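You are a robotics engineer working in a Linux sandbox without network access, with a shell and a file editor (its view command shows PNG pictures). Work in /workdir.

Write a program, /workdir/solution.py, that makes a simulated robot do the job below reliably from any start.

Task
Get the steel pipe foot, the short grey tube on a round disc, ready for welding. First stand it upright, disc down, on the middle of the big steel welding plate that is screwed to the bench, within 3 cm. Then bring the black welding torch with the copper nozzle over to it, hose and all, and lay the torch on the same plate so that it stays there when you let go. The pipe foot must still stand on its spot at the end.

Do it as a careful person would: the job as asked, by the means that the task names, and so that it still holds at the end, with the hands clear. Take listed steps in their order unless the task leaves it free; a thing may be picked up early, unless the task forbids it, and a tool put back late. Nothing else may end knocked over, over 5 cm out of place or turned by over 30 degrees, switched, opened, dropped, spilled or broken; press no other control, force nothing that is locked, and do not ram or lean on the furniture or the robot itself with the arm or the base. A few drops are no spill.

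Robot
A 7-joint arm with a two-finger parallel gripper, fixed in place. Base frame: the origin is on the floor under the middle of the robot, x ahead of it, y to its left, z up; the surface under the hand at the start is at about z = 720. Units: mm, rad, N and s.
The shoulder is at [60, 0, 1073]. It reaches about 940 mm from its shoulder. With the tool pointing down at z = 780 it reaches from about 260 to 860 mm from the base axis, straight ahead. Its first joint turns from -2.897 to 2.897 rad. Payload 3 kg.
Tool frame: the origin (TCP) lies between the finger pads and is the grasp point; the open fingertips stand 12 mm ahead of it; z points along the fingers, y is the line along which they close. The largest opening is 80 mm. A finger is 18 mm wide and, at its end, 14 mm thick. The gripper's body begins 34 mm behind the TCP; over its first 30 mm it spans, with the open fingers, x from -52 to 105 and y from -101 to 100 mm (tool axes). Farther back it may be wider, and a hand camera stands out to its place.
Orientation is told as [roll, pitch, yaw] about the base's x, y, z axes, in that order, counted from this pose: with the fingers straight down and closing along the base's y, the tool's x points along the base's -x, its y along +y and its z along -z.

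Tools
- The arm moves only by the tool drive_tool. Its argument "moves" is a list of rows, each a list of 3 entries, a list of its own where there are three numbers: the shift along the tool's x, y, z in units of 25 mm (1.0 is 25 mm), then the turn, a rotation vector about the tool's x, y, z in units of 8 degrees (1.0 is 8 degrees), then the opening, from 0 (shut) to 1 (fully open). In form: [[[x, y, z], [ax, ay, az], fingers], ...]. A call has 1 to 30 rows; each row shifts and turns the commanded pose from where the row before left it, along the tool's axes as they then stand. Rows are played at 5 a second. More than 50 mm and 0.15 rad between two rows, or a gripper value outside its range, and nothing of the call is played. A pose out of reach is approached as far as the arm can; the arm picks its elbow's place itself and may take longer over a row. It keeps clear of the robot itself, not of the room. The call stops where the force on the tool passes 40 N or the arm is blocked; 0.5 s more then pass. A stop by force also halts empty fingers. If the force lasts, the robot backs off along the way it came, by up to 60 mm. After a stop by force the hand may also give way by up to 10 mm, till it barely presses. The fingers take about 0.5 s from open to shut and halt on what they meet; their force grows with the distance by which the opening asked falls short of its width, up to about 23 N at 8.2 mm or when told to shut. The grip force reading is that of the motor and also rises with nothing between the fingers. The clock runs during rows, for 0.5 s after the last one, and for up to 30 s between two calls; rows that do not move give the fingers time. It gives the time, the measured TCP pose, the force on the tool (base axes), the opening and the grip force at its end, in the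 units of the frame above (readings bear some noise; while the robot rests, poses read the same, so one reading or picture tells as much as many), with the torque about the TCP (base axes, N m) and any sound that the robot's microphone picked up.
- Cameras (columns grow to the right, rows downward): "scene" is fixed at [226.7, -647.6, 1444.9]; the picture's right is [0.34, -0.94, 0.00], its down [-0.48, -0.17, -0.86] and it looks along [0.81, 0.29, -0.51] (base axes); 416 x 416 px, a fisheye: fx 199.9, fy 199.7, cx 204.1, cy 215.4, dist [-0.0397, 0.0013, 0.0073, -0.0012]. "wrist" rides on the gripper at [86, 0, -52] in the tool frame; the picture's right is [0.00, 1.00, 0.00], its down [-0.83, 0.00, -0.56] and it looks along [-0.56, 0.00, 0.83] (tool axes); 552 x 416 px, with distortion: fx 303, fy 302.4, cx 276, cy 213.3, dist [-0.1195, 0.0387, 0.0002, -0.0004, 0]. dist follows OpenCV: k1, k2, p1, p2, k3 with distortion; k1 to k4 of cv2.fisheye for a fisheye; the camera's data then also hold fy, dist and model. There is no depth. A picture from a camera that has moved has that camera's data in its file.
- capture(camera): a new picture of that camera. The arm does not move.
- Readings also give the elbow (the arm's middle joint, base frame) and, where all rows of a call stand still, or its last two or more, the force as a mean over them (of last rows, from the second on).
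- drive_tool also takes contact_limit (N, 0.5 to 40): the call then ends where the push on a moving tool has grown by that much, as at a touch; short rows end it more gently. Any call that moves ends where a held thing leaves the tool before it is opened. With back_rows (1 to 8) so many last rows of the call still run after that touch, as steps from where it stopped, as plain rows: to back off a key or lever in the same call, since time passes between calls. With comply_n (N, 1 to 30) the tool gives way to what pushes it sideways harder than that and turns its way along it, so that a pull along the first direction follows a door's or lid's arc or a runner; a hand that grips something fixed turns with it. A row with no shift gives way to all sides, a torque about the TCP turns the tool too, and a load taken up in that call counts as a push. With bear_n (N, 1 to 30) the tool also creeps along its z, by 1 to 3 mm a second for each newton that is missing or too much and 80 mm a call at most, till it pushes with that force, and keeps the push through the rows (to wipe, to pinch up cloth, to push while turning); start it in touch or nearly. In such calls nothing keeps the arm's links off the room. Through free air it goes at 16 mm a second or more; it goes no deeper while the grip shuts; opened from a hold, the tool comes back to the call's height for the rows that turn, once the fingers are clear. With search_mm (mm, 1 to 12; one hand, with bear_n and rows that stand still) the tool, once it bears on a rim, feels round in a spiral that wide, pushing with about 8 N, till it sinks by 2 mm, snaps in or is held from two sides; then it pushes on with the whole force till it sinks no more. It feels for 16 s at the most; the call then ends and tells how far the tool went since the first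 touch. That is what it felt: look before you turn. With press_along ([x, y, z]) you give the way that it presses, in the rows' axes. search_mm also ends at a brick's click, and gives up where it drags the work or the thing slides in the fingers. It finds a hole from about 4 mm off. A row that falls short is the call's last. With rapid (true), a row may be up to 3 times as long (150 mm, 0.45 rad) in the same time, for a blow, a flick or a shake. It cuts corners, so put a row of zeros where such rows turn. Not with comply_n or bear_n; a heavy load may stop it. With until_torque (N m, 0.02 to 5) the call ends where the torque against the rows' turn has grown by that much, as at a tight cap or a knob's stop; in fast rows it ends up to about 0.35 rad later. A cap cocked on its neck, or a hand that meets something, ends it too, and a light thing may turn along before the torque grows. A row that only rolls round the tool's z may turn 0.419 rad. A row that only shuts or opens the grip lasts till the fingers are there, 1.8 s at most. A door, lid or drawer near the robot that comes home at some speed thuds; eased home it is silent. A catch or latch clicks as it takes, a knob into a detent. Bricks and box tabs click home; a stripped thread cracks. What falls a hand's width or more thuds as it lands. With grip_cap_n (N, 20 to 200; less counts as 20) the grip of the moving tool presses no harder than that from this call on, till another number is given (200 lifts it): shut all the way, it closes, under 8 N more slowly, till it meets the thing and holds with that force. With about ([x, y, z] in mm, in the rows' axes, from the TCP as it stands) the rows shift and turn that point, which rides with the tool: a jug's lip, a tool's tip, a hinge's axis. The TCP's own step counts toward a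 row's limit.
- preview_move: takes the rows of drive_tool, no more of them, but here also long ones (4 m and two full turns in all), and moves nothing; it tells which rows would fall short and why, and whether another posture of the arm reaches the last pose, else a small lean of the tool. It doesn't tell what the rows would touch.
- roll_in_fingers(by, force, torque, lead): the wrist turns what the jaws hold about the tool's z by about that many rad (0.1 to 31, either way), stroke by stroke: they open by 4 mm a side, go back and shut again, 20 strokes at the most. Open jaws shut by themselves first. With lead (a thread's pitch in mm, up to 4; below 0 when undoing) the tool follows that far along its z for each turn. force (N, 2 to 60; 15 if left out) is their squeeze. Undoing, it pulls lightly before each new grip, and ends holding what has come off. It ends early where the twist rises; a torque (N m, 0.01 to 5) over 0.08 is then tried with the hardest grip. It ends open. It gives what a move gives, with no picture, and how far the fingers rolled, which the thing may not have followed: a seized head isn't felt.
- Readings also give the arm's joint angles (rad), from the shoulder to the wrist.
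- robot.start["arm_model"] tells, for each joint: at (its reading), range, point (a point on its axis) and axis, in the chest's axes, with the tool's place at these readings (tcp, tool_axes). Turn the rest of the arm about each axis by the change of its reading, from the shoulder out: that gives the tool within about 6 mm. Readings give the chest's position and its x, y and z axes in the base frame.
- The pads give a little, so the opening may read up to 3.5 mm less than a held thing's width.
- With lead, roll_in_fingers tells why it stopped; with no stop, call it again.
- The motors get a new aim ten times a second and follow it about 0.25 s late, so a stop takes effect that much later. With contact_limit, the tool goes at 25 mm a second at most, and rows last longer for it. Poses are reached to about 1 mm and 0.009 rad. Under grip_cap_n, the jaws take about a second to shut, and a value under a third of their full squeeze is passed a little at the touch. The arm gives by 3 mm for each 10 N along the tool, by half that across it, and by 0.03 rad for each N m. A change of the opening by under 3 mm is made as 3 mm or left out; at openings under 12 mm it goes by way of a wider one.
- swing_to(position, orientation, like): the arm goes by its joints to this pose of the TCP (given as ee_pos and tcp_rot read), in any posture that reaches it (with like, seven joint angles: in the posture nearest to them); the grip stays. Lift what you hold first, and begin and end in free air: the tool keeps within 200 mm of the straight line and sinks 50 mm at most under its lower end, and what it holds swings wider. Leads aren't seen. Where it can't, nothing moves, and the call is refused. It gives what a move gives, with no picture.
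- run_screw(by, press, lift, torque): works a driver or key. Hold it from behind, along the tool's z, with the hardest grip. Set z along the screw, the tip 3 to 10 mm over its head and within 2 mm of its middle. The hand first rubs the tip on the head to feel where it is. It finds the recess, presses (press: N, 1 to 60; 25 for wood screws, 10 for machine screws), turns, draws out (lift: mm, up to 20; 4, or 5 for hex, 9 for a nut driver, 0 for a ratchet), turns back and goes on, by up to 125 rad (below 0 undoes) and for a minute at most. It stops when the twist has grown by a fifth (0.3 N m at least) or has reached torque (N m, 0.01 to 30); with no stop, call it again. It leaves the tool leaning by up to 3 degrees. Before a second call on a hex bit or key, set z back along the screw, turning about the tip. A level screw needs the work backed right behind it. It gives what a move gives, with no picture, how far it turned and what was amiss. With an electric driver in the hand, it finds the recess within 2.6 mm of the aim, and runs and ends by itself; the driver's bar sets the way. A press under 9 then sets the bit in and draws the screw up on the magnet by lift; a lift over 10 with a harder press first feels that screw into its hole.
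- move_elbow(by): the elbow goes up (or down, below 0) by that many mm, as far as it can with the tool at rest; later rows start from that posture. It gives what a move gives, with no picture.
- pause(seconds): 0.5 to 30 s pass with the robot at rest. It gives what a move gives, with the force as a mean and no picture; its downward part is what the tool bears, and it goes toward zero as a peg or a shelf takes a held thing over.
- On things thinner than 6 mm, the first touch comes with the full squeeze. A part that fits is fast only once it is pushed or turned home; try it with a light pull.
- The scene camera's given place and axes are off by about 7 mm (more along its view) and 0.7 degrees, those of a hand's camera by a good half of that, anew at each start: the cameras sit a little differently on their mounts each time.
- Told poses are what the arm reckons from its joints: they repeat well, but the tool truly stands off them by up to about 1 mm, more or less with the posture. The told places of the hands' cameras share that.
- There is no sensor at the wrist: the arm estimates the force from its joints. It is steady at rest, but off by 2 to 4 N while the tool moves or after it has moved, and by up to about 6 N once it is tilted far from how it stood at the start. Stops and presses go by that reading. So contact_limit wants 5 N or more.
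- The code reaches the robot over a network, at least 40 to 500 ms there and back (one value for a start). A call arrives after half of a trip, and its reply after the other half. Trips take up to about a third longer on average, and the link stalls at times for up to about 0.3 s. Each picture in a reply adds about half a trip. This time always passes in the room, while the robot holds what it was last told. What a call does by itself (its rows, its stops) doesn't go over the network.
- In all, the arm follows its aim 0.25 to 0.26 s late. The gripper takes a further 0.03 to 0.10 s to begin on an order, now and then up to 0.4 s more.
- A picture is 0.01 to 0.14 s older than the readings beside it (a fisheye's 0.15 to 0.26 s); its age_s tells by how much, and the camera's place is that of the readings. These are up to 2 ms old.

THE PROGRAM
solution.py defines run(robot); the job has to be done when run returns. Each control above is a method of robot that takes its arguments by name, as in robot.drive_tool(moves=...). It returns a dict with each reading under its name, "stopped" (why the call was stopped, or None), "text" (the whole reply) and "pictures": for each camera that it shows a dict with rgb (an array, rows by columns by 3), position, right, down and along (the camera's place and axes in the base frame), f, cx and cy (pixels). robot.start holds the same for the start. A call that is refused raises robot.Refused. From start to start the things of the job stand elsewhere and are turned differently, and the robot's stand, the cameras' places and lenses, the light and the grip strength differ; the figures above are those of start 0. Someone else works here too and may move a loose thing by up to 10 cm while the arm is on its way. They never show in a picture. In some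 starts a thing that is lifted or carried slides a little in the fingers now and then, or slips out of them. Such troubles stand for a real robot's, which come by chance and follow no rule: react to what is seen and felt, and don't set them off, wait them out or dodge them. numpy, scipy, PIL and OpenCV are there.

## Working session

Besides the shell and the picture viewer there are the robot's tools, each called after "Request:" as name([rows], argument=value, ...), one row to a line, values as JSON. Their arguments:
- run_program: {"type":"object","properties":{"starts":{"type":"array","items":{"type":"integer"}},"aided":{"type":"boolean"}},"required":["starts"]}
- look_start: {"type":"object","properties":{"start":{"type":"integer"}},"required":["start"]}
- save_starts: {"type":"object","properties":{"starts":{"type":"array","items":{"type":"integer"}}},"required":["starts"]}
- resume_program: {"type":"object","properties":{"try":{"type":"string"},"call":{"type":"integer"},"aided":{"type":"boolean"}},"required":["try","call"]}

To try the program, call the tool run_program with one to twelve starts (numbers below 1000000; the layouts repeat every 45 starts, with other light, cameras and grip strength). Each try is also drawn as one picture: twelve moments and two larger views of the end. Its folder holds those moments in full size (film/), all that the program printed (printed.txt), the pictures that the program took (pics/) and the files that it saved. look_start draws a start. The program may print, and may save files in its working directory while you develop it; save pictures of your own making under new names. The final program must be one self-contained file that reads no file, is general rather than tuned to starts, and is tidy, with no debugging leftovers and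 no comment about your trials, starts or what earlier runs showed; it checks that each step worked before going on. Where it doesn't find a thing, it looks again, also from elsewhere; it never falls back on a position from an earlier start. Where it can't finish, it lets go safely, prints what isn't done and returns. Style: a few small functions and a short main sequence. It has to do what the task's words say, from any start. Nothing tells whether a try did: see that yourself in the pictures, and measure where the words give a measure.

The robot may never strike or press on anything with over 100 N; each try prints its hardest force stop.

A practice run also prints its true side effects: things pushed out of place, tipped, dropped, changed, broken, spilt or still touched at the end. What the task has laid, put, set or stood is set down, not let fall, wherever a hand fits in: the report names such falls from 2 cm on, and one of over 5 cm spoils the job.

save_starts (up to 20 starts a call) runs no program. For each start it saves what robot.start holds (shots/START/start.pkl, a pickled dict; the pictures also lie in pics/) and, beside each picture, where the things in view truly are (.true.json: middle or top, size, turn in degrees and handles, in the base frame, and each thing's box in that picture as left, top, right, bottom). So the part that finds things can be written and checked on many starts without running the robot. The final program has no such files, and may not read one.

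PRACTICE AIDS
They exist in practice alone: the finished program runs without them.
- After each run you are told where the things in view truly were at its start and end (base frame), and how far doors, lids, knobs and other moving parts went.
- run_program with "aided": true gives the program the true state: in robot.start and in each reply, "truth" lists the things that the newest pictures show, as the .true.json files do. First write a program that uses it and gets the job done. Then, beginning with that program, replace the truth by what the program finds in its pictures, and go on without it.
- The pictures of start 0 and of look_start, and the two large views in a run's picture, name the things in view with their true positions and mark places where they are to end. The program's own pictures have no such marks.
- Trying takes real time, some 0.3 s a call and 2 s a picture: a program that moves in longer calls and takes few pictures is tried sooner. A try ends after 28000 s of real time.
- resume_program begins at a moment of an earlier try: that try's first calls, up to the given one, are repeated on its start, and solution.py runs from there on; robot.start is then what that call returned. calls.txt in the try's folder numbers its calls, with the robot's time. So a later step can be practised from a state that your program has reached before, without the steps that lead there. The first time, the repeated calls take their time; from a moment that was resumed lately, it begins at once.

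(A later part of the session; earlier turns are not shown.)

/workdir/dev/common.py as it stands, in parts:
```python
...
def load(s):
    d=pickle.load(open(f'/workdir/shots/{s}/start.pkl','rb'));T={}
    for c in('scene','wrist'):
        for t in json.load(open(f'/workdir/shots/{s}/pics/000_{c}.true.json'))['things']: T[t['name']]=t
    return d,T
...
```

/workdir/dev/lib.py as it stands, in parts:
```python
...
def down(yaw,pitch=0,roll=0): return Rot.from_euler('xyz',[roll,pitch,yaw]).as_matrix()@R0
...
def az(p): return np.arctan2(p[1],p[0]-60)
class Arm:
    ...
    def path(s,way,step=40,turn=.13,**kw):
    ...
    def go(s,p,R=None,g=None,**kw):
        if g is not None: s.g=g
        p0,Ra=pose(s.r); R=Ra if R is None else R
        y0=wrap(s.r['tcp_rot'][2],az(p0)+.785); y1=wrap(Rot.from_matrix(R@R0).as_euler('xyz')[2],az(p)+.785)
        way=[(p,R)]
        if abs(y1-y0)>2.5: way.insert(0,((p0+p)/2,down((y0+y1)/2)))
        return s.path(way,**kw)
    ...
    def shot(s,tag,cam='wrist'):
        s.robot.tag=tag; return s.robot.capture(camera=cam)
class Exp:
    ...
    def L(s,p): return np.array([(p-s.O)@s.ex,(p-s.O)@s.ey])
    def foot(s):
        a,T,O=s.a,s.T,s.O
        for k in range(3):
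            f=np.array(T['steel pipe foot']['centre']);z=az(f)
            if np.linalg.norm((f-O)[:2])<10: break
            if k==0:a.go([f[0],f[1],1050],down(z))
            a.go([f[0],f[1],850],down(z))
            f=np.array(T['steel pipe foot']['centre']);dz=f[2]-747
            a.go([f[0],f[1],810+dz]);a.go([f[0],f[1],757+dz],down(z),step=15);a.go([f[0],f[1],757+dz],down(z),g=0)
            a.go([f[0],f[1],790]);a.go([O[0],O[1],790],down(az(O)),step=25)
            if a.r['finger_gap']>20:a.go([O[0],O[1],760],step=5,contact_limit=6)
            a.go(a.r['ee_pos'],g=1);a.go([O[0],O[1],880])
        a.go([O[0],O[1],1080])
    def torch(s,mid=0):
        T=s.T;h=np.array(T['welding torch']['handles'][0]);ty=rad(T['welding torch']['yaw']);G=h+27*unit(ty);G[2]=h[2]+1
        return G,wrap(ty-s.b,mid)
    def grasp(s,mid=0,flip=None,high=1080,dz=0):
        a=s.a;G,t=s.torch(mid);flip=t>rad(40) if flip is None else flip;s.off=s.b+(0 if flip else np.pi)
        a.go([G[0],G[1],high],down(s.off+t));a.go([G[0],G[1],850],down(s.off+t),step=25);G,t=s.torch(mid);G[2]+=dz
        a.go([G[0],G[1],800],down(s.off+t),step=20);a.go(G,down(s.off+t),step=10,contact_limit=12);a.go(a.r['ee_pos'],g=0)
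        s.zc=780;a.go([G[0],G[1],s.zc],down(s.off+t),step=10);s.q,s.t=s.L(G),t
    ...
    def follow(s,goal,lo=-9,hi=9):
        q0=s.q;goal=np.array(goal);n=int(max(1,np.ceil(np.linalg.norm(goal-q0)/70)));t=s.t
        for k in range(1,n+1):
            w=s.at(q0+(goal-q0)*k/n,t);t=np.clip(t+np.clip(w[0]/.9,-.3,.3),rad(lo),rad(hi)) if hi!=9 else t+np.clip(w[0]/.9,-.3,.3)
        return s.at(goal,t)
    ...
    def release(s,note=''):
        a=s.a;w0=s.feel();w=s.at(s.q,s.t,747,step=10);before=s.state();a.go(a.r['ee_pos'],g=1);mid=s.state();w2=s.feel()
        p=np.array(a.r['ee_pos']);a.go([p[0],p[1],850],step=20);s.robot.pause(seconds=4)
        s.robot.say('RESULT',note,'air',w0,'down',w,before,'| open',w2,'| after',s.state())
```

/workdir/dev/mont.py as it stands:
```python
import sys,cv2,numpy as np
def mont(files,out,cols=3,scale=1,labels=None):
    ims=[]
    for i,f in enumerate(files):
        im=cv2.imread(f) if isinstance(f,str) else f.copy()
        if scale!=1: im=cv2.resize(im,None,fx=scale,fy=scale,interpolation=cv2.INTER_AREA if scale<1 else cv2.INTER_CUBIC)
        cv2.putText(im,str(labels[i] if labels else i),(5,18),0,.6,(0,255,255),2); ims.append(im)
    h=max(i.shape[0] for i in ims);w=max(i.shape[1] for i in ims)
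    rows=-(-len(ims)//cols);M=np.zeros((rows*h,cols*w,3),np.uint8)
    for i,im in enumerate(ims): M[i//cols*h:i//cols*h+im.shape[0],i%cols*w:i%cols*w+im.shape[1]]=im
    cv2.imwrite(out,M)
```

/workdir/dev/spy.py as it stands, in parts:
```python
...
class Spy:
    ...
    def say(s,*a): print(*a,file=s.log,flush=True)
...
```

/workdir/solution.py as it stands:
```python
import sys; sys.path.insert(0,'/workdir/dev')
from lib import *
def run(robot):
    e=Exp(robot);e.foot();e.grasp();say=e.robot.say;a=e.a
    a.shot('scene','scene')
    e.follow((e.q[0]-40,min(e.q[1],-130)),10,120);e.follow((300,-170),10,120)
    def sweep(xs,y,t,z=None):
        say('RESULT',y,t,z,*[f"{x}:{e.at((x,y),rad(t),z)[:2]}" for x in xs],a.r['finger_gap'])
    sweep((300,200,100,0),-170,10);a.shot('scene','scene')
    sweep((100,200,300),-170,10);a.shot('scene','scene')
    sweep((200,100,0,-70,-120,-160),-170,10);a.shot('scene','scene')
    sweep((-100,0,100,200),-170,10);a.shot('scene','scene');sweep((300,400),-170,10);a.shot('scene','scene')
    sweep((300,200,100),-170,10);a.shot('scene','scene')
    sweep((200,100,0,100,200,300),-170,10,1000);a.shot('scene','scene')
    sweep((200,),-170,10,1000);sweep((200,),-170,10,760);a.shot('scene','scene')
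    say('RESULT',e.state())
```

```bash
cd /workdir/dev; cat > reach.py <<'E'
from common import *
for s in range(45):
    d,T=load(s)
    P=T.get('welding plate');t=T.get('welding torch');f=T.get('steel pipe foot')
    if not(P and t and f): print(s,'missing',list(T));continue
    b=np.radians(P['yaw']);ex=np.array([np.cos(b),np.sin(b),0]);ey=np.array([-ex[1],ex[0],0]);O=np.array(P['top'])+10*ex+10*ey
    ty=np.radians(t['yaw']);G=np.array(t['handles'][0])+27*np.array([np.cos(ty),np.sin(ty),0])
    r=lambda p:int(np.hypot(p[0]-60,p[1]));L=lambda p:(int((p-O)@ex),int((p-O)@ey));a=lambda p:int(np.degrees(np.arctan2(p[1],p[0]-60)))
    print(s,'plate',r(O),a(O),P['yaw'],'foot',r(f['centre']),a(f['centre']),L(np.array(f['centre'])),'torch',r(G),a(G),L(G),'t',int((t['yaw']-P['yaw']+180)%360-180))
E
python3 reach.py; grep RESULT ../runs/010_start*/log.txt ../runs/011_start*/log.txt | cut -c9-420
```

```text
0 plate 777 54 -45.0 foot 496 44 (124, -271) torch 686 16 (447, -163) t -170
1 plate 704 6 -90.0 foot 423 -11 (165, -285) torch 592 -36 (432, -223) t 83
2 missing ['steel pipe foot', 'welding torch', 'torch trigger', 'bench grinder start button', 'bench grinder stop button', 'earth lead']
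3 plate 776 54 -45.0 foot 444 43 (132, -322) torch 680 27 (322, -117) t -179
4 plate 826 53 -45.0 foot 578 35 (220, -247) torch 713 11 (516, -222) t -113
5 plate 787 57 -45.0 foot 376 44 (173, -391) torch 645 21 (434, -178) t 4
6 plate 786 57 -45.0 foot 441 69 (-8, -364) torch 668 30 (345, -121) t 63
7 plate 776 54 -45.0 foot 456 40 (159, -312) torch 695 21 (402, -130) t -3
8 plate 727 54 -45.0 foot 524 35 (209, -200) torch 733 8 (558, -127) t 106
9 plate 787 57 -45.0 foot 569 44 (173, -198) torch 657 24 (401, -151) t -179
10 plate 776 54 -45.0 foot 565 39 (180, -205) torch 664 18 (416, -170) t 138
11 plate 770 50 -45.0 foot 501 45 (66, -265) torch 585 1 (477, -343) t -123
12 plate 721 50 -45.0 foot 336 51 (36, -383) torch 599 19 (332, -177) t 63
13 plate 835 56 -45.0 foot 429 50 (129, -389) torch 743 22 (454, -129) t -169
14 plate 777 54 -45.0 foot 568 61 (-38, -222) torch 605 16 (411, -236) t 83
15 plate 800 2 -90.0 foot 515 -13 (149, -299) torch 584 -34 (364, -320) t -152
16 plate 826 53 -45.0 foot 559 39 (178, -261) torch 684 13 (484, -235) t 96
17 plate 728 54 -45.0 foot 366 55 (55, -357) torch 607 29 (288, -133) t 157
18 plate 835 56 -45.0 foot 563 61 (11, -277) torch 561 15 (451, -330) t -1
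19 plate 826 53 -45.0 foot 619 34 (240, -209) torch 729 11 (527, -210) t 56
20 plate 786 57 -45.0 foot 501 63 (16, -290) torch 467 24 (339, -330) t -120
21 plate 728 54 -45.0 foot 350 44 (122, -367) torch 795 15 (511, -24) t 15
22 plate 776 54 -45.0 foot 377 40 (151, -391) torch 638 25 (340, -166) t 22
23 plate 770 50 -45.0 foot 497 30 (194, -285) torch 676 9 (470, -220) t -43
24 plate 770 50 -45.0 foot 492 35 (150, -280) torch 608 5 (461, -299) t -114
25 plate 786 57 -45.0 foot 557 64 (-8, -240) torch 703 5 (617, -221) t 24
26 plate 777 54 -45.0 foot 540 28 (272, -248) torch 683 0 (600, -278) t 5
27 plate 776 54 -45.0 foot 410 31 (217, -367) torch 762 7 (587, -163) t 79
28 plate 786 57 -45.0 foot 452 63 (28, -338) torch 658 26 (383, -143) t 154
29 plate 776 54 -45.0 foot 387 30 (219, -392) torch 710 10 (529, -185) t 127
30 plate 770 50 -45.0 foot 418 39 (115, -350) torch 627 10 (430, -251) t -54
31 missing ['steel pipe foot', 'welding torch', 'torch trigger']
32 plate 704 6 -90.0 foot 384 -20 (213, -340) torch 720 -48 (615, -217) t -82
33 plate 776 54 -45.0 foot 457 46 (107, -309) torch 728 0 (636, -250) t 8
34 plate 787 57 -45.0 foot 569 41 (203, -199) torch 610 23 (399, -201) t 110
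35 plate 727 54 -45.0 foot 436 44 (124, -280) torch 600 -3 (571, -317) t -95
36 plate 777 54 -45.0 foot 425 58 (21, -355) torch 597 31 (261, -187) t -170
37 plate 737 58 -45.0 foot 457 70 (-22, -303) torch 447 7 (444, -362) t -54
38 plate 835 56 -45.0 foot 546 39 (225, -273) torch 758 29 (380, -88) t 164
39 plate 835 56 -45.0 foot 539 50 (116, -280) torch 744 18 (503, -150) t -39
40 plate 721 50 -45.0 foot 411 14 (283, -364) torch 585 0 (483, -300) t -146
41 plate 826 53 -45.0 foot 505 45 (117, -311) torch 786 21 (437, -96) t 43
42 plate 684 28 -90.0 foot 473 33 (67, -205) torch 646 -28 (639, -32) t 65
43 plate 820 50 -45.0 foot 538 45 (66, -278) torch 696 7 (492, -262) t 27
44 plate 821 50 -45.0 foot 432 39 (111, -387) torch 578 14 (367, -321) t -128
010_start16/log.txt:RESULT direct air [ 0.23  5.16 -0.07 -5.1 ] down [ 0.31  3.82  0.57 -5.1 ] grip [191. -50.] z 747 t 10 tilt 0 centre [122. -92.] | open [-0.05  4.38  0.99 -1.7 ] | after grip [ 312. -120.] z 735 t 66 tilt 0 centre [ 307. -202.]
010_start16/log.txt:RESULT [ 0.35  6.29  0.64 -5.6 ] [ 0.31 10.11  1.63 -6.1 ] [ 0.3  12.87  0.99 -6.5 ] [ 0.26 16.83  1.27 -6.4 ] [ 0.51  7.5   0.28 -6.  ] [ 0.34  2.4   1.84 -5.  ] [ 0.37  2.05  0.49 -6.2 ]
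010_start16/log.txt:RESULT overshoot air [ 0.29  1.56  0.71 -5.9 ] down [ 0.23  2.47  0.78 -5.  ] grip [190. -50.] z 748 t 15 tilt 0 centre [124. -98.] | open [-0.16  1.63 -0.92  1.2 ] | after grip [203. -46.] z 747 t 45 tilt 0 centre [ 170. -121.]
010_start26/log.txt:RESULT direct air [-0.17  7.14 -1.63 -5.9 ] down [-0.05  4.53 -2.4  -3.1 ] grip [189. -49.] z 747 t 5 tilt 0 centre [116. -85.] | open [-0.03  2.55  0.57 -0.4 ] | after grip [374. -64.] z 737 t -4 tilt 1 centre [296. -87.]
010_start26/log.txt:RESULT [-0.17  0.85 -0.28 -0.3 ] [-0.1   1.06 -0.78  0.6 ] [-0.12  0.49 -0.92  0.  ] [ 0.05  1.13 -0.42 -0.6 ] [ 0.01  0.57 -0.28 -0.3 ] [ 0.04  0.49 -0.21  0.4 ] [-0.12 -0.14 -1.27 -1.1 ]
010_start26/log.txt:RESULT overshoot air [-0.28  0.35 -1.06 -1.1 ] down [-0.07 -0.64 -0.78  0.3 ] grip [375. -64.] z 737 t -4 tilt 1 centre [297. -88.] | open [-0.12 -0.28 -0.57  0.9 ] | after grip [399. -77.] z 736 t 1 tilt 1 centre [ 323. -108.]
010_start8/log.txt:RESULT direct air [ 0.2   9.19  1.13 -7.  ] down [ 0.49  8.56 -1.06 -2.5 ] grip [189. -50.] z 748 t 26 tilt 1 centre [ 134. -110.] | open [ 0.23  6.43  0.21 -2.2 ] | after grip [ 444. -132.] z 735 t 94 tilt 0 centre [ 479. -206.]
010_start8/log.txt:RESULT [ 0.86  7.42  0.35 -6.8 ] [ 0.78 11.67  3.18 -7.3 ] [ 0.72 14.28  1.84 -6.9 ] [ 0.36 18.74  0.35 -7.8 ] [ 0.44  8.56  0.92 -7.1 ] [ 0.61  3.68  1.41 -7.1 ] [ 0.6   0.92  1.2  -6.8 ]
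010_start8/log.txt:RESULT overshoot air [ 0.37  3.46  2.05 -7.1 ] down [ 0.34  4.1   1.56 -2.1 ] grip [191. -49.] z 747 t 20 tilt 0 centre [ 129. -102.] | open [ 0.09  3.39 -0.42 -1.2 ] | after grip [265. -71.] z 736 t 72 tilt 1 centre [ 269. -152.]
011_start16/log.txt:RESULT -170 10 None 300:[0.35 1.84] 200:[0.47 6.36] 100:[ 0.49 10.68] 0:[ 0.3  11.81] 33.8
011_start16/log.txt:RESULT -170 10 None 100:[0.42 5.59] 200:[0.4  2.26] 300:[0.39 1.2 ] 33.8
011_start16/log.txt:RESULT -170 10 None 200:[0.49 2.97] 100:[0.26 5.8 ] 0:[0.34 5.02] -70:[0.18 4.53] -120:[0.25 5.8 ] -160:[0.25 4.95] 33.8
011_start16/log.txt:RESULT -170 10 None -100:[0.18 4.31] 0:[0.25 3.39] 100:[0.37 3.75] 200:[0.44 1.84] 33.8
011_start16/log.txt:RESULT -170 10 None 300:[ 0.32 -0.57] 400:[ 0.11 -1.84] 33.8
011_start16/log.txt:RESULT -170 10 None 300:[0.29 1.13] 200:[0.47 2.26] 100:[0.17 3.96] 33.8
011_start16/log.txt:RESULT -170 10 1000 200:[0.37 2.9 ] 100:[0.21 4.45] 0:[0.2  3.61] 100:[0.24 3.46] 200:[0.28 3.25] 300:[0.35 1.13] 33.8
011_start16/log.txt:RESULT -170 10 1000 200:[0.11 2.69] 33.8
011_start16/log.txt:RESULT -170 10 760 200:[0.39 1.27] 33.8
011_start16/log.txt:RESULT grip [ 201. -170.] z 759 t 10 tilt 0 centre [ 131. -212.]
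011_start5/log.txt:RESULT -170 10 None 300:[0.02 2.12] 200:[-0.1   6.08] 100:[-0.1   8.49] 0:[ 0.12 11.88] 33.8
011_start5/log.txt:RESULT -170 10 None 100:[-0.12  3.11] 200:[-0.03  0.64] 300:[-0.03 -1.13] 33.8
011_start5/log.txt:RESULT -170 10 None 200:[0.09 1.98] 100:[-0.16  6.65] 0:[0.   9.12] -70:[-0.3  5.3] -120:[-0.24  4.31] -160:[-0.21  5.73] 33.8
011_start5/log.txt:RESULT -170 10 None -100:[-0.43  2.47] 0:[-0.11  1.91] 100:[-0.14  0.92] 200:[-0.24  0.42] 33.8
011_start5/log.txt:RESULT -170 10 None 300:[ 0.07 -1.2 ] 400:[-0.11 -4.45] 33.8
011_start5/log.txt:RESULT -170 10 None 300:[-0.02  0.14] 200:[0.01 1.34] 100:[-0.27  5.09] 33.8
011_start5/log.txt:RESULT -170 10 1000 200:[0.02 2.62] 100:[-0.22  3.46] 0:[-0.28  3.82] 100:[-0.27  1.2 ] 200:[-0.18  0.35] 300:[-0.05 -0.28] 33.8
011_start5/log.txt:RESULT -170 10 1000 200:[-0.04  2.97] 33.8
011_start5/log.txt:RESULT -170 10 760 200:[0.07 0.07] 33.8
011_start5/log.txt:RESULT grip [ 198. -171.] z 759 t 10 tilt 0 centre [ 128. -213.]
```

```bash
cd /workdir/dev; python3 view.py s 8 16
```

```text
(no output)
```

View /workdir/dev/t.png

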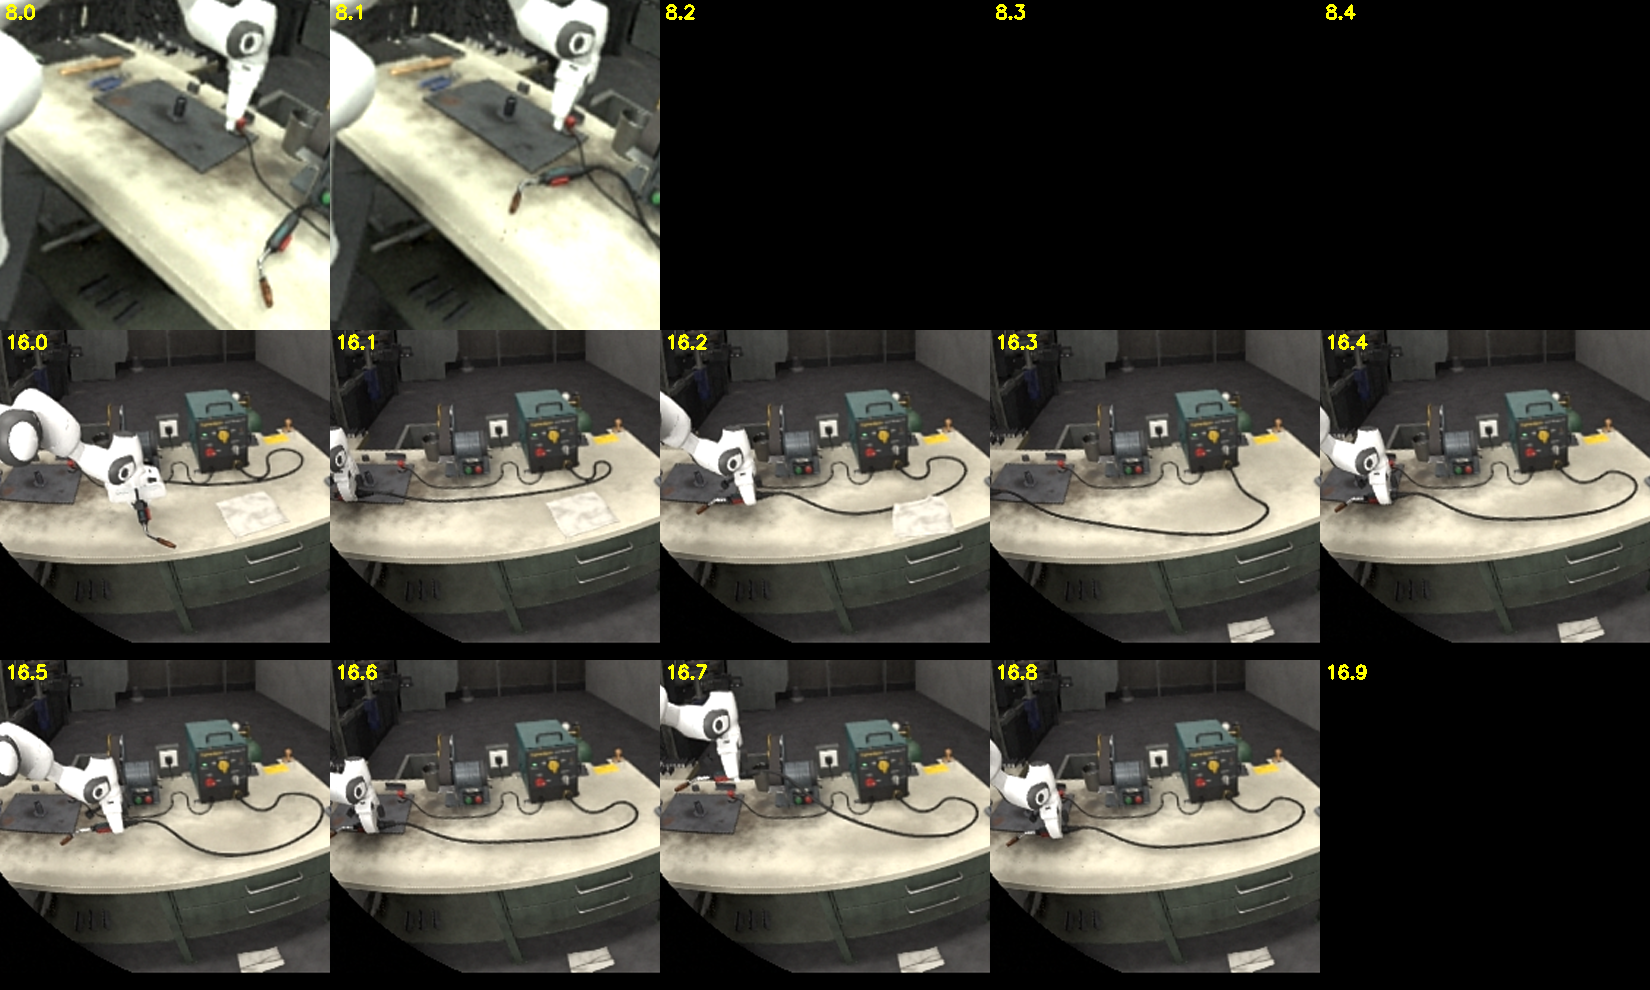

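```bash
cd /workdir/runs/010_start8; ls film; python3 -c "
from PIL import Image
import glob
for f in sorted(glob.glob('film/*'))[-3:]+['film.png']: print(f,Image.open(f).size)"; cat solution.py
```

```text
00_0s.png
01_11s.png
02_23s.png
03_28s.png
04_41s.png
05_52s.png
06_64s.png
07_70s.png
08_85s.png
09_91s.png
10_105s.png
11_105s.png
film/09_91s.png (640, 400)
film/10_105s.png (640, 400)
film/11_105s.png (640, 400)
film.png (1280, 1000)
import sys; sys.path.insert(0,'/workdir/dev')
from lib import *
def run(robot):
    e=Exp(robot);e.foot();e.grasp()
    e.follow((e.q[0]-40,min(e.q[1],-130)),10,120);e.follow((280,-130),10,120);e.follow((190,-50),5,25)
    e.release('direct');e.a.shot('scene','scene')
    e.grasp(flip=True,high=850)
    w=[e.at((190,-110),rad(10))]
    for x in(100,0,-60,0,100,190): w.append(e.at((x,-150),rad(10)))
    e.robot.say('RESULT',*w)
    e.at((190,-50),rad(15));e.release('overshoot');e.a.shot('scene','scene')
```

View /workdir/runs/010_start8/film.png

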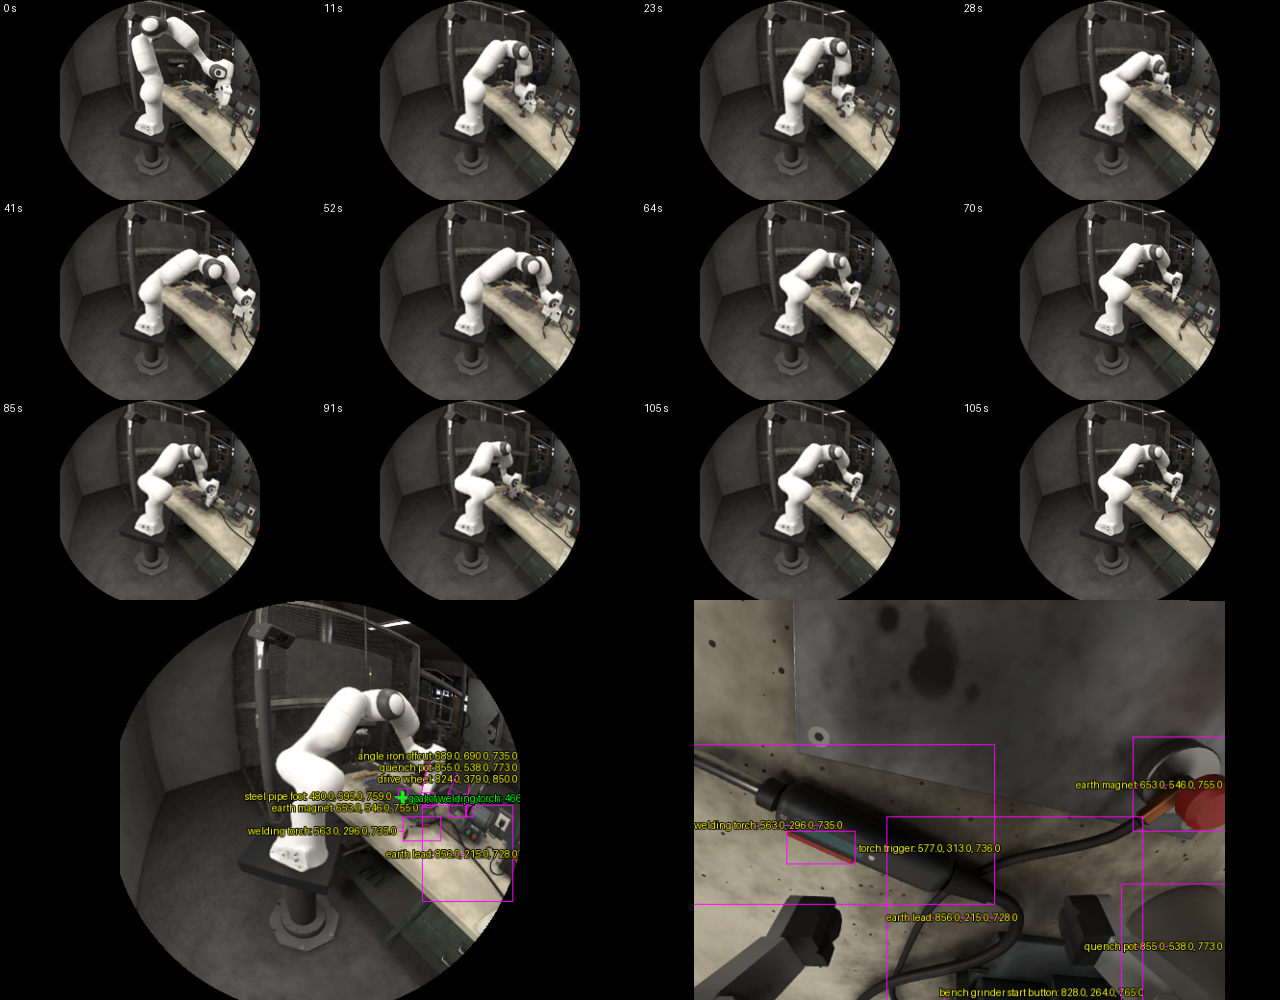

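```bash
cd /workdir; python3 - <<'E'
import re
s=open('dev/lib.py').read()
old=s[s.index("    def foot(s):"):s.index("    def torch(s,mid=0):")]
new='''    def foot(s):
        a,T,O=s.a,s.T,s.O;Rf=lambda p:down(az(p),-rad(18))
        for k in range(3):
            f=np.array(T['steel pipe foot']['centre']);z=az(f)
            if np.linalg.norm((f-O)[:2])<10: break
            if k==0:a.go([f[0],f[1],1050],down(z))
            a.go([f[0],f[1],850],Rf(f))
            f=np.array(T['steel pipe foot']['centre']);dz=f[2]-747
            a.path([([f[0],f[1],810+dz],Rf(f)),([f[0],f[1],757+dz],Rf(f))],step=20);a.go([f[0],f[1],757+dz],Rf(f),g=0)
            a.path([([f[0],f[1],790],Rf(f)),([O[0],O[1],785],Rf(O))],step=25)
            if a.r['finger_gap']>20:a.go([O[0],O[1],760],Rf(O),step=5,contact_limit=6)
            a.go(a.r['ee_pos'],g=1);a.go([O[0],O[1],880],Rf(O))
        a.go([O[0]*.9,O[1]*.9,1080],down(az(O)))
'''
open('dev/lib.py','w').write(s.replace(old,new))
E
python3 -c "
import sys;sys.path.insert(0,'/workdir/dev')
from lib import *
print(down(0,-rad(18))[:,2], down(0,rad(18))[:,2])"
cat > solution.py <<'E'
import sys; sys.path.insert(0,'/workdir/dev')
from lib import *
def run(robot):
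    e=Exp(robot);e.foot();e.grasp(flip=True);say=e.robot.say;a=e.a
    def sweep(pts,lo,hi):
        out=[]
        for q in pts:
            w=e.follow(q,lo,hi);out.append(f"{q[0]}:t{np.degrees(e.t):.0f} M{w[0]:.2f} F{w[1]:.1f},{w[2]:.1f}")
            if np.hypot(w[1],w[2])>24 or a.r['finger_gap']<20: break
        say('RESULT',*out,'gap',a.r['finger_gap']);a.shot('scene','scene')
    e.follow((e.q[0]-40,min(e.q[1],-130)),-20,120)
    if a.r['finger_gap']<20:
        a.go(a.r['ee_pos'],g=1);a.go(np.array(a.r['ee_pos'])+[0,0,80]);e.grasp(flip=True,high=860)
    sweep([(300,-130),(200,-130),(100,-130),(0,-130),(-100,-130),(-170,-130)],-20,120)
    sweep([(-100,-130),(0,-120),(100,-110),(150,-60),(190,-50)],-20,70)
    sweep([(150,-100),(100,-130),(0,-130),(-100,-130),(-170,-130)],-20,70)
    sweep([(-100,-130),(0,-120),(100,-110),(150,-60),(175,-45)],-20,70)
    e.release('end');a.shot('scene','scene')
E
```

```text
[ 0.30901699  0.         -0.95105652] [-0.30901699  0.         -0.95105652]
```

Request:
run_program(starts=[8,25,26,33,19,43], aided=true)

```text
start 8: the program ran to its end; ended at 112 s after 86 calls; force stops 0; side effects: white rag on the floor; picture: runs/012_start8/film.png
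truly, at the start (base frame, mm): steel pipe foot middle [487.0, 304.0, 747.0], turned -25.0 degrees; welding plate top [466.0, 594.0, 732.0], turned -45.0 degrees; welding torch middle [774.0, 28.0, 735.0], turned 61.0 degrees; torch trigger middle [776.0, 50.0, 735.0], slid to -0.0 (shut 0.0, open 5.0)
truly, at the end (base frame, mm): steel pipe foot middle [480.0, 595.0, 759.0], turned -5.0 degrees; welding plate top [466.0, 594.0, 732.0], turned -45.0 degrees; welding torch middle [508.0, 396.0, 747.0], turned 11.0 degrees; torch trigger middle [527.0, 408.0, 747.0], slid to -0.0 (shut 0.0, open 5.0); earth magnet middle [653.0, 546.0, 755.0], turned -70.0 degrees; drive wheel middle [824.0, 379.0, 850.0], turned to 0.0 degrees (shut 0.0, open 360.0); angle iron offcut middle [689.0, 690.0, 735.0], turned -51.0 degrees; quench pot middle [855.0, 538.0, 773.0], turned -45.0 degrees; earth lead middle [854.0, 215.0, 728.0]
truly, parts that move: torch trigger slides from 0 (shut) to 5 (open) mm: -0 at the start, -0 to -0 on the way, -0 at the end; drive wheel turns from 0 (shut) to 360 (open) degrees: 0 at the start, 0 to 0 on the way, 0 at the end; bench grinder start button slides from 0 (shut) to 5 (open) mm: -0 at the start, -0 to -0 on the way, -0 at the end; bench grinder stop button slides from 0 (shut) to 5 (open) mm: -0 at the start, -0 to -0 on the way, -0 at the end; welder power switch turns from 0 (shut) to 90 (open) degrees: 90 at the start, 90 to 90 on the way, 90 at the end; current dial turns from -60 (shut) to 60 (open) degrees: 0 at the start, 0 to 0 on the way, 0 at the end; spool lid turns from 0 (shut) to 100 (open) degrees: -0 at the start, -0 to -0 on the way, -0 at the end; trigger mode switch turns from 0 (shut) to 90 (open) degrees: 0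 at the start, 0 to 0 on the way, 0 at the end

start 25: the program ran to its end; ended at 127 s after 93 calls; force stops 0; side effects: white rag on the floor; picture: runs/012_start25/film.png
truly, at the start (base frame, mm): steel pipe foot middle [304.0, 501.0, 747.0], turned 51.0 degrees; welding plate top [466.0, 665.0, 732.0], turned -45.0 degrees; welding torch middle [679.0, 72.0, 735.0], turned -21.0 degrees
truly, at the end (base frame, mm): steel pipe foot middle [498.0, 676.0, 759.0], turned 35.0 degrees; welding plate top [466.0, 665.0, 732.0], turned -45.0 degrees; welding torch middle [507.0, 558.0, 747.0], turned -59.0 degrees; torch trigger middle [525.0, 545.0, 747.0], slid to -0.0 (shut 0.0, open 5.0); earth magnet middle [653.0, 617.0, 755.0], turned -70.0 degrees; drive wheel middle [824.0, 449.0, 850.0], turned to 0.0 degrees (shut 0.0, open 360.0); angle iron offcut middle [689.0, 760.0, 735.0], turned -51.0 degrees; quench pot middle [855.0, 608.0, 773.0], turned -45.0 degrees; bench grinder start button middle [828.0, 335.0, 765.0], slid to -0.0 (shut 0.0, open 5.0); bench grinder stop button middle [859.0, 304.0, 765.0], slid to -0.0 (shut 0.0, open 5.0); steel lug middle [558.0, 870.0, 735.0], turned -30.0 degrees; earth lead middle [853.0, 285.0, 728.0]; pliers middle [300.0, 834.0, 728.0], turned 50.0 degrees
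truly, parts that move: drive wheel turns from 0 (shut) to 360 (open) degrees: 0 at the start, 0 to 0 on the way, 0 at the end; bench scale tare button slides from 0 (shut) to 2 (open) mm: -0 at the start, -0 to -0 on the way, -0 at the end; current dial turns from -60 (shut) to 60 (open) degrees: 0 at the start, 0 to 0 on the way, 0 at the end; welder power switch turns from 0 (shut) to 90 (open) degrees: 90 at the start, 90 to 90 on the way, 90 at the end; torch trigger slides from 0 (shut) to 5 (open) mm: -0 at the start, -0 to -0 on the way, -0 at the end; bench grinder stop button slides from 0 (shut) to 5 (open) mm: -0 at the start, -0 to -0 on the way, -0 at the end; trigger mode switch turns from 0 (shut) to 90 (open) degrees: 0 at the start, 0 to 0 on the way, 0 at the end; bench grinder start button slides from 0 (shut) to 5 (open) mm: -0 at the start, -0 to -0 on the way, -0 at the end

start 26: the program ran to its end; ended at 113 s after 87 calls; force stops 0; side effects: white rag on the floor; picture: runs/012_start26/film.png
truly, at the start (base frame, mm): steel pipe foot middle [533.0, 262.0, 747.0], turned -52.0 degrees; welding plate top [502.0, 630.0, 732.0], turned -45.0 degrees; welding torch middle [667.0, 36.0, 735.0], turned -40.0 degrees; torch trigger middle [688.0, 29.0, 735.0], slid to -0.0 (shut 0.0, open 5.0)
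truly, at the end (base frame, mm): steel pipe foot middle [530.0, 641.0, 759.0], turned -21.0 degrees; welding plate top [502.0, 630.0, 732.0], turned -45.0 degrees; welding torch middle [549.0, 529.0, 747.0], turned -64.0 degrees; torch trigger middle [566.0, 514.0, 747.0], slid to -0.0 (shut 0.0, open 5.0); earth magnet middle [689.0, 582.0, 755.0], turned -70.0 degrees; drive wheel middle [859.0, 414.0, 850.0], turned to 0.0 degrees (shut 0.0, open 360.0); angle iron offcut middle [724.0, 725.0, 735.0], turned -51.0 degrees; quench pot middle [891.0, 573.0, 773.0], turned -45.0 degrees; bench grinder start button middle [863.0, 299.0, 765.0], slid to -0.0 (shut 0.0, open 5.0); bench grinder stop button middle [894.0, 268.0, 765.0], slid to -0.0 (shut 0.0, open 5.0); steel lug middle [594.0, 835.0, 735.0], turned -30.0 degrees; earth lead middle [889.0, 250.0, 728.0]; pliers middle [335.0, 799.0, 728.0], turned 50.0 degrees
truly, parts that move: torch trigger slides from 0 (shut) to 5 (open) mm: -0 at the start, -0 to -0 on the way, -0 at the end; drive wheel turns from 0 (shut) to 360 (open) degrees: 0 at the start, 0 to 0 on the way, 0 at the end; bench grinder start button slides from 0 (shut) to 5 (open) mm: -0 at the start, -0 to -0 on the way, -0 at the end; bench grinder stop button slides from 0 (shut) to 5 (open) mm: -0 at the start, -0 to -0 on the way, -0 at the end; current dial turns from -60 (shut) to 60 (open) degrees: 0 at the start, 0 to 0 on the way, 0 at the end; welder power switch turns from 0 (shut) to 90 (open) degrees: 90 at the start, 90 to 90 on the way, 90 at the end; trigger mode switch turns from 0 (shut) to 90 (open) degrees: 0 at the start, 0 to 0 on the way, 0 at the end; upper bench drawer slides from 0 (shut) to 360 (open) mm: 0 at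 the start, 0 to 0 on the way, 0 at the end

start 33: the program ran to its end; ended at 121 s after 99 calls; force stops 0; side effects: white rag on the floor; picture: runs/012_start33/film.png
truly, at the start (base frame, mm): steel pipe foot middle [373.0, 334.0, 747.0], turned 7.0 degrees; welding plate top [502.0, 629.0, 732.0], turned -45.0 degrees; welding torch middle [710.0, 24.0, 735.0], turned -37.0 degrees
truly, at the end (base frame, mm): steel pipe foot middle [539.0, 638.0, 759.0], turned 16.0 degrees; welding plate top [502.0, 629.0, 732.0], turned -45.0 degrees; welding torch middle [549.0, 529.0, 747.0], turned -65.0 degrees; torch trigger middle [565.0, 514.0, 747.0], slid to -0.0 (shut 0.0, open 5.0); earth magnet middle [689.0, 581.0, 755.0], turned -70.0 degrees; drive wheel middle [859.0, 414.0, 850.0], turned to 0.0 degrees (shut 0.0, open 360.0); angle iron offcut middle [725.0, 725.0, 735.0], turned -51.0 degrees; quench pot middle [891.0, 573.0, 773.0], turned -45.0 degrees; bench grinder start button middle [863.0, 299.0, 765.0], slid to -0.0 (shut 0.0, open 5.0); bench grinder stop button middle [894.0, 268.0, 765.0], slid to -0.0 (shut 0.0, open 5.0); steel lug middle [594.0, 834.0, 735.0], turned -30.0 degrees; earth lead middle [889.0, 250.0, 728.0]; pliers middle [335.0, 798.0, 728.0], turned 50.0 degrees
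truly, parts that move: drive wheel turns from 0 (shut) to 360 (open) degrees: 0 at the start, 0 to 0 on the way, 0 at the end; current dial turns from -60 (shut) to 60 (open) degrees: 0 at the start, 0 to 0 on the way, 0 at the end; torch trigger slides from 0 (shut) to 5 (open) mm: -0 at the start, -0 to -0 on the way, -0 at the end; welder power switch turns from 0 (shut) to 90 (open) degrees: 90 at the start, 90 to 90 on the way, 90 at the end; trigger mode switch turns from 0 (shut) to 90 (open) degrees: 0 at the start, 0 to 0 on the way, 0 at the end; bench grinder stop button slides from 0 (shut) to 5 (open) mm: -0 at the start, -0 to -0 on the way, -0 at the end; bench grinder start button slides from 0 (shut) to 5 (open) mm: -0 at the start, -0 to -0 on the way, -0 at the end; upper bench drawer slides from 0 (shut) to 360 (open) mm: 0 at the start, 0 to 0 on the way, 0 at the end

start 19: the program ran to its end; ended at 111 s after 85 calls; force stops 0; side effects: white rag on the floor; picture: runs/012_start19/film.png
truly, at the start (base frame, mm): steel pipe foot middle [573.0, 347.0, 747.0], turned 126.0 degrees; welding plate top [537.0, 665.0, 732.0], turned -45.0 degrees; welding torch middle [706.0, 99.0, 735.0], turned 11.0 degrees
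truly, at the end (base frame, mm): steel pipe foot middle [546.0, 659.0, 759.0], turned 158.0 degrees; welding plate top [537.0, 665.0, 732.0], turned -45.0 degrees; welding torch middle [565.0, 505.0, 747.0], turned -19.0 degrees; torch trigger middle [587.0, 506.0, 747.0], slid to -0.0 (shut 0.0, open 5.0); earth magnet middle [724.0, 617.0, 755.0], turned -70.0 degrees; drive wheel middle [894.0, 449.0, 850.0], turned to 0.0 degrees (shut 0.0, open 360.0); angle iron offcut middle [760.0, 760.0, 735.0], turned -51.0 degrees; quench pot middle [926.0, 608.0, 773.0], turned -45.0 degrees; bench grinder start button middle [899.0, 335.0, 765.0], slid to -0.0 (shut 0.0, open 5.0); bench grinder stop button middle [930.0, 304.0, 765.0], slid to -0.0 (shut 0.0, open 5.0); earth lead middle [924.0, 286.0, 728.0]; pliers middle [370.0, 834.0, 728.0], turned 50.0 degrees
truly, parts that move: drive wheel turns from 0 (shut) to 360 (open) degrees: 0 at the start, 0 to 0 on the way, 0 at the end; torch trigger slides from 0 (shut) to 5 (open) mm: -0 at the start, -0 to -0 on the way, -0 at the end; bench grinder start button slides from 0 (shut) to 5 (open) mm: -0 at the start, -0 to -0 on the way, -0 at the end; bench grinder stop button slides from 0 (shut) to 5 (open) mm: -0 at the start, -0 to -0 on the way, -0 at the end; welder power switch turns from 0 (shut) to 90 (open) degrees: 90 at the start, 90 to 90 on the way, 90 at the end; current dial turns from -60 (shut) to 60 (open) degrees: 0 at the start, 0 to 0 on the way, 0 at the end; trigger mode switch turns from 0 (shut) to 90 (open) degrees: 0 at the start, 0 to 0 on the way, 0 at the end; upper bench drawer slides from 0 (shut) to 360 (open) mm: 0 at the start, 0 to 0 on the way, 0 at the end

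start 43: the program ran to its end; ended at 118 s after 92 calls; force stops 1, the hardest at 40 N; side effects: white rag on the floor; picture: runs/012_start43/film.png
truly, at the start (base frame, mm): steel pipe foot middle [437.0, 385.0, 747.0], turned 156.0 degrees; welding plate top [573.0, 629.0, 732.0], turned -45.0 degrees; welding torch middle [668.0, 90.0, 735.0], turned -18.0 degrees
truly, at the end (base frame, mm): steel pipe foot middle [588.0, 629.0, 759.0], turned 153.0 degrees; welding plate top [573.0, 629.0, 732.0], turned -45.0 degrees; welding torch middle [600.0, 494.0, 747.0], turned -36.0 degrees; torch trigger middle [622.0, 489.0, 747.0], slid to -0.0 (shut 0.0, open 5.0); earth magnet middle [760.0, 581.0, 755.0], turned -70.0 degrees; angle iron offcut middle [795.0, 725.0, 735.0], turned -51.0 degrees; quench pot middle [962.0, 573.0, 773.0], turned -45.0 degrees; bench grinder start button middle [934.0, 299.0, 765.0], slid to -0.0 (shut 0.0, open 5.0); bench grinder stop button middle [965.0, 268.0, 765.0], slid to -0.0 (shut 0.0, open 5.0); steel lug middle [665.0, 834.0, 735.0], turned -30.0 degrees; earth lead middle [959.0, 250.0, 728.0]; pliers middle [406.0, 798.0, 728.0], turned 50.0 degrees
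truly, parts that move: torch trigger slides from 0 (shut) to 5 (open) mm: -0 at the start, -0 to -0 on the way, -0 at the end; drive wheel turns from 0 (shut) to 360 (open) degrees: 0 at the start, 0 to 0 on the way, 0 at the end; bench grinder start button slides from 0 (shut) to 5 (open) mm: -0 at the start, -0 to -0 on the way, -0 at the end; bench grinder stop button slides from 0 (shut) to 5 (open) mm: -0 at the start, -0 to -0 on the way, -0 at the end; welder power switch turns from 0 (shut) to 90 (open) degrees: 90 at the start, 90 to 90 on the way, 90 at the end; current dial turns from -60 (shut) to 60 (open) degrees: 0 at the start, 0 to 0 on the way, 0 at the end; upper bench drawer slides from 0 (shut) to 360 (open) mm: 0 at the start, 0 to 0 on the way, 0 at the end
```

```bash
cd /workdir/dev; cat > res <<'E'
#!/bin/bash
for s in "$@"; do d=$(ls -d /workdir/runs/*_start$s | sort -V | tail -1); echo "== $s"; grep RESULT $d/log.txt | sed 's/RESULT //;s/  */ /g;s/\. / /g'; done
E
chmod +x res; ./res 8 25 26 33 19 43; python3 view.py s 25 26 33 19 43
```

```text
== 8
300:t58 M0.04 F7.1,0.9 200:t43 M0.06 F8.3,1.0 100:t41 M-0.14 F12.4,-0.4 0:t16 M0.58 F11.7,1.1 -100:t34 M0.04 F6.2,-0.5 -170:t33 M-0.01 F9.7,-0.5 gap 34.0
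-100:t39 M-0.13 F4.5,-0.4 0:t44 M-0.15 F6.2,-0.8 100:t53 M0.08 F4.9,0.1 150:t49 M-0.12 F3.3,1.6 190:t53 M-0.03 F1.9,1.3 gap 34.0
150:t66 M-0.11 F4.1,0.4 100:t49 M0.20 F5.0,0.4 0:t26 M0.24 F7.2,0.3 -100:t30 M0.21 F6.3,0.2 -170:t43 M-0.31 F7.7,-0.5 gap 34.0
-100:t44 M-0.20 F4.5,-0.8 0:t47 M-0.13 F6.2,-0.6 100:t51 M0.03 F3.9,1.2 150:t52 M0.21 F1.8,0.6 175:t55 M-0.14 F2.7,-0.3 gap 34.0
end air [-0.14 2.69 -0.28 -6.8 ] down [ 0.06 3.32 0.35 -1 ] grip [178 -40.] z 747 t 55 tilt 0 centre [ 159 -120.] | open [ 0.09 2.4 0.14 -1.1 ] | after grip [178 -41.] z 747 t 56 tilt 0 centre [ 160 -120.]
== 25
300:t9 M0.05 F4.5,0.6 200:t9 M-0.04 F6.4,-0.6 100:t-11 M-0.05 F3.8,-1.1 0:t-5 M-0.13 F2.3,-0.9 -100:t-8 M0.06 F4.5,-1.3 -170:t-10 M-0.04 F4.9,-1.3 gap 33.9
-100:t-20 M0.11 F2.9,-0.6 0:t-20 M-0.02 F1.8,-1.8 100:t-20 M0.01 F2.0,-0.5 150:t-16 M-0.03 F1.7,-1.3 190:t-20 M-0.04 F2.0,-1.0 gap 33.9
150:t-12 M-0.02 F2.2,-2.2 100:t-12 M-0.04 F4.0,-1.0 0:t-17 M0.13 F2.8,0.0 -100:t-12 M0.14 F3.8,-1.8 -170:t-9 M0.02 F3.6,-0.2 gap 33.9
-100:t-11 M-0.07 F2.9,-1.1 0:t-20 M0.03 F2.3,-0.5 100:t-19 M0.03 F1.6,0.1 150:t-20 M-0.05 F0.6,-1.6 175:t-14 M0.04 F0.9,-0.6 gap 33.9
end air [ 0.04 0.92 -0.64 -5.8 ] down [ 0.01 1.77 -0.21 -1.9 ] grip [175 -46.] z 747 t -14 tilt 0 centre [ 94 -56.] | open [-0.04 -0.14 -0.85 -0.6 ] | after grip [175 -47.] z 747 t -14 tilt 0 centre [ 95 -57.]
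== 26
300:t-2 M0.01 F3.2,0.8 200:t9 M-0.06 F6.2,-0.1 100:t5 M-0.12 F8.5,0.0 0:t-12 M0.06 F4.0,-0.3 -100:t-19 M0.14 F3.7,-1.0 -170:t-1 M-0.16 F5.2,-0.9 gap 33.9
-100:t-8 M-0.14 F2.8,-1.0 0:t-18 M-0.02 F1.7,0.1 100:t-12 M0.06 F2.6,-0.9 150:t-20 M0.02 F2.0,-2.0 190:t-20 M0.00 F0.5,-1.5 gap 33.9
150:t-20 M-0.02 F3.0,-0.9 100:t-5 M-0.02 F3.9,-0.9 0:t-15 M-0.03 F4.1,-1.0 -100:t-14 M0.08 F4.4,-2.7 -170:t-14 M-0.03 F5.0,-1.4 gap 33.9
-100:t-15 M-0.07 F3.1,-1.1 0:t-20 M0.02 F3.5,-1.3 100:t-15 M-0.01 F1.8,-0.4 150:t-19 M-0.07 F1.3,-0.3 175:t-19 M0.06 F1.3,-0.6 gap 33.9
end air [ 0.06 1.27 -0.57 -7 ] down [ 0.35 0.35 -2.47 -5.8 ] grip [176 -45.] z 747 t -20 tilt 0 centre [ 95 -48.] | open [ 0.19 -0.64 -1.34 -0.6 ] | after grip [176 -45.] z 747 t -19 tilt 0 centre [ 95 -48.]
== 33
300:t4 M0.05 F5.0,0.4 200:t16 M-0.08 F6.3,0.6 100:t1 M-0.16 F5.0,-1.2 0:t-9 M-0.03 F5.2,-2.3 -100:t-9 M-0.02 F5.2,-0.6 -170:t-15 M0.03 F5.1,-0.3 gap 33.8
-100:t-12 M0.02 F2.9,-1.2 0:t-12 M-0.16 F2.0,-0.6 100:t-20 M-0.03 F1.8,0.5 150:t-19 M-0.09 F2.5,-0.9 190:t-20 M-0.07 F1.0,-1.0 gap 33.8
150:t-10 M-0.13 F3.0,-1.1 100:t-15 M0.04 F4.0,0.2 0:t-13 M0.04 F4.2,-0.1 -100:t-12 M0.13 F4.2,-1.0 -170:t-14 M0.13 F4.1,-1.7 gap 33.8
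-100:t-16 M0.04 F2.2,-0.1 0:t-16 M0.05 F2.6,0.5 100:t-12 M-0.03 F1.3,-1.4 150:t-19 M-0.02 F0.3,0.0 175:t-20 M0.00 F0.6,-1.3 gap 33.8
end air [ 0 0.57 -1.27 -5.5 ] down [-0.01 1.84 0.28 -0.3 ] grip [174 -45.] z 747 t -20 tilt 0 centre [ 93 -47.] | open [-0.05 0.85 0.42 1.2 ] | after grip [175 -46.] z 747 t -20 tilt 0 centre [ 94 -47.]
== 19
300:t23 M0.09 F2.5,0.9 200:t18 M0.21 F5.7,-0.6 100:t19 M0.16 F6.0,0.8 0:t11 M0.26 F11.3,3.2 -100:t11 M0.08 F5.4,0.3 -170:t18 M-0.07 F5.9,-1.9 gap 33.9
-100:t13 M0.01 F3.2,0.2 0:t20 M0.04 F1.3,1.2 100:t24 M0.11 F1.6,0.8 150:t41 M-0.10 F1.9,0.9 190:t33 M0.10 F-0.8,0.3 gap 33.9
150:t32 M0.12 F0.6,1.8 100:t29 M0.10 F3.0,1.2 0:t20 M0.06 F6.4,0.3 -100:t15 M0.02 F7.6,1.3 -170:t22 M0.10 F5.7,-0.1 gap 33.9
-100:t12 M0.12 F3.3,0.1 0:t12 M0.21 F4.7,0.7 100:t22 M0.26 F0.6,0.6 150:t30 M0.01 F1.4,0.0 175:t26 M0.07 F1.1,0.2 gap 33.9
end air [ 0.07 1.06 0.21 -5.6 ] down [0.21 1.77 2.47 3.5 ] grip [178 -44.] z 747 t 26 tilt 0 centre [ 122 -104.] | open [ 0.08 0.28 -0.42 0.5 ] | after grip [178 -44.] z 747 t 26 tilt 0 centre [ 123 -103.]
== 43
300:t9 M0.13 F3.0,1.7 200:t17 M-0.07 F7.5,0.3 100:t15 M-0.19 F8.1,1.3 0:t19 M-0.34 F11.6,1.4 -100:t4 M-0.01 F2.0,0.5 -170:t-7 M0.25 F6.7,-1.1 gap 34.0
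-100:t7 M-0.01 F4.2,-0.5 0:t2 M0.08 F3.0,0.4 100:t10 M-0.06 F0.4,0.0 150:t7 M-0.04 F-1.0,-0.0 190:t8 M0.04 F-0.5,-1.1 gap 34.0
150:t14 M0.03 F-0.2,0.2 100:t10 M0.04 F1.8,-0.1 0:t14 M-0.18 F7.8,0.9 -100:t3 M0.02 F7.2,1.0 -170:t-2 M0.00 F6.3,0.1 gap 34.0
-100:t-1 M0.00 F4.0,-0.3 0:t4 M-0.04 F2.4,-1.1 100:t10 M-0.11 F1.7,0.3 150:t10 M0.02 F-1.1,0.7 175:t9 M-0.04 F-0.9,-0.6 gap 34.0
end air [-0.04 -0.92 -0.64 -3.9 ] down [ 0.07 0.14 0.14 -2.4 ] grip [174 -45.] z 747 t 9 tilt 0 centre [105 -86.] | open [ 0.07 -1.63 0.49 1.1 ] | after grip [174 -45.] z 747 t 9 tilt 0 centre [105 -86.]
```

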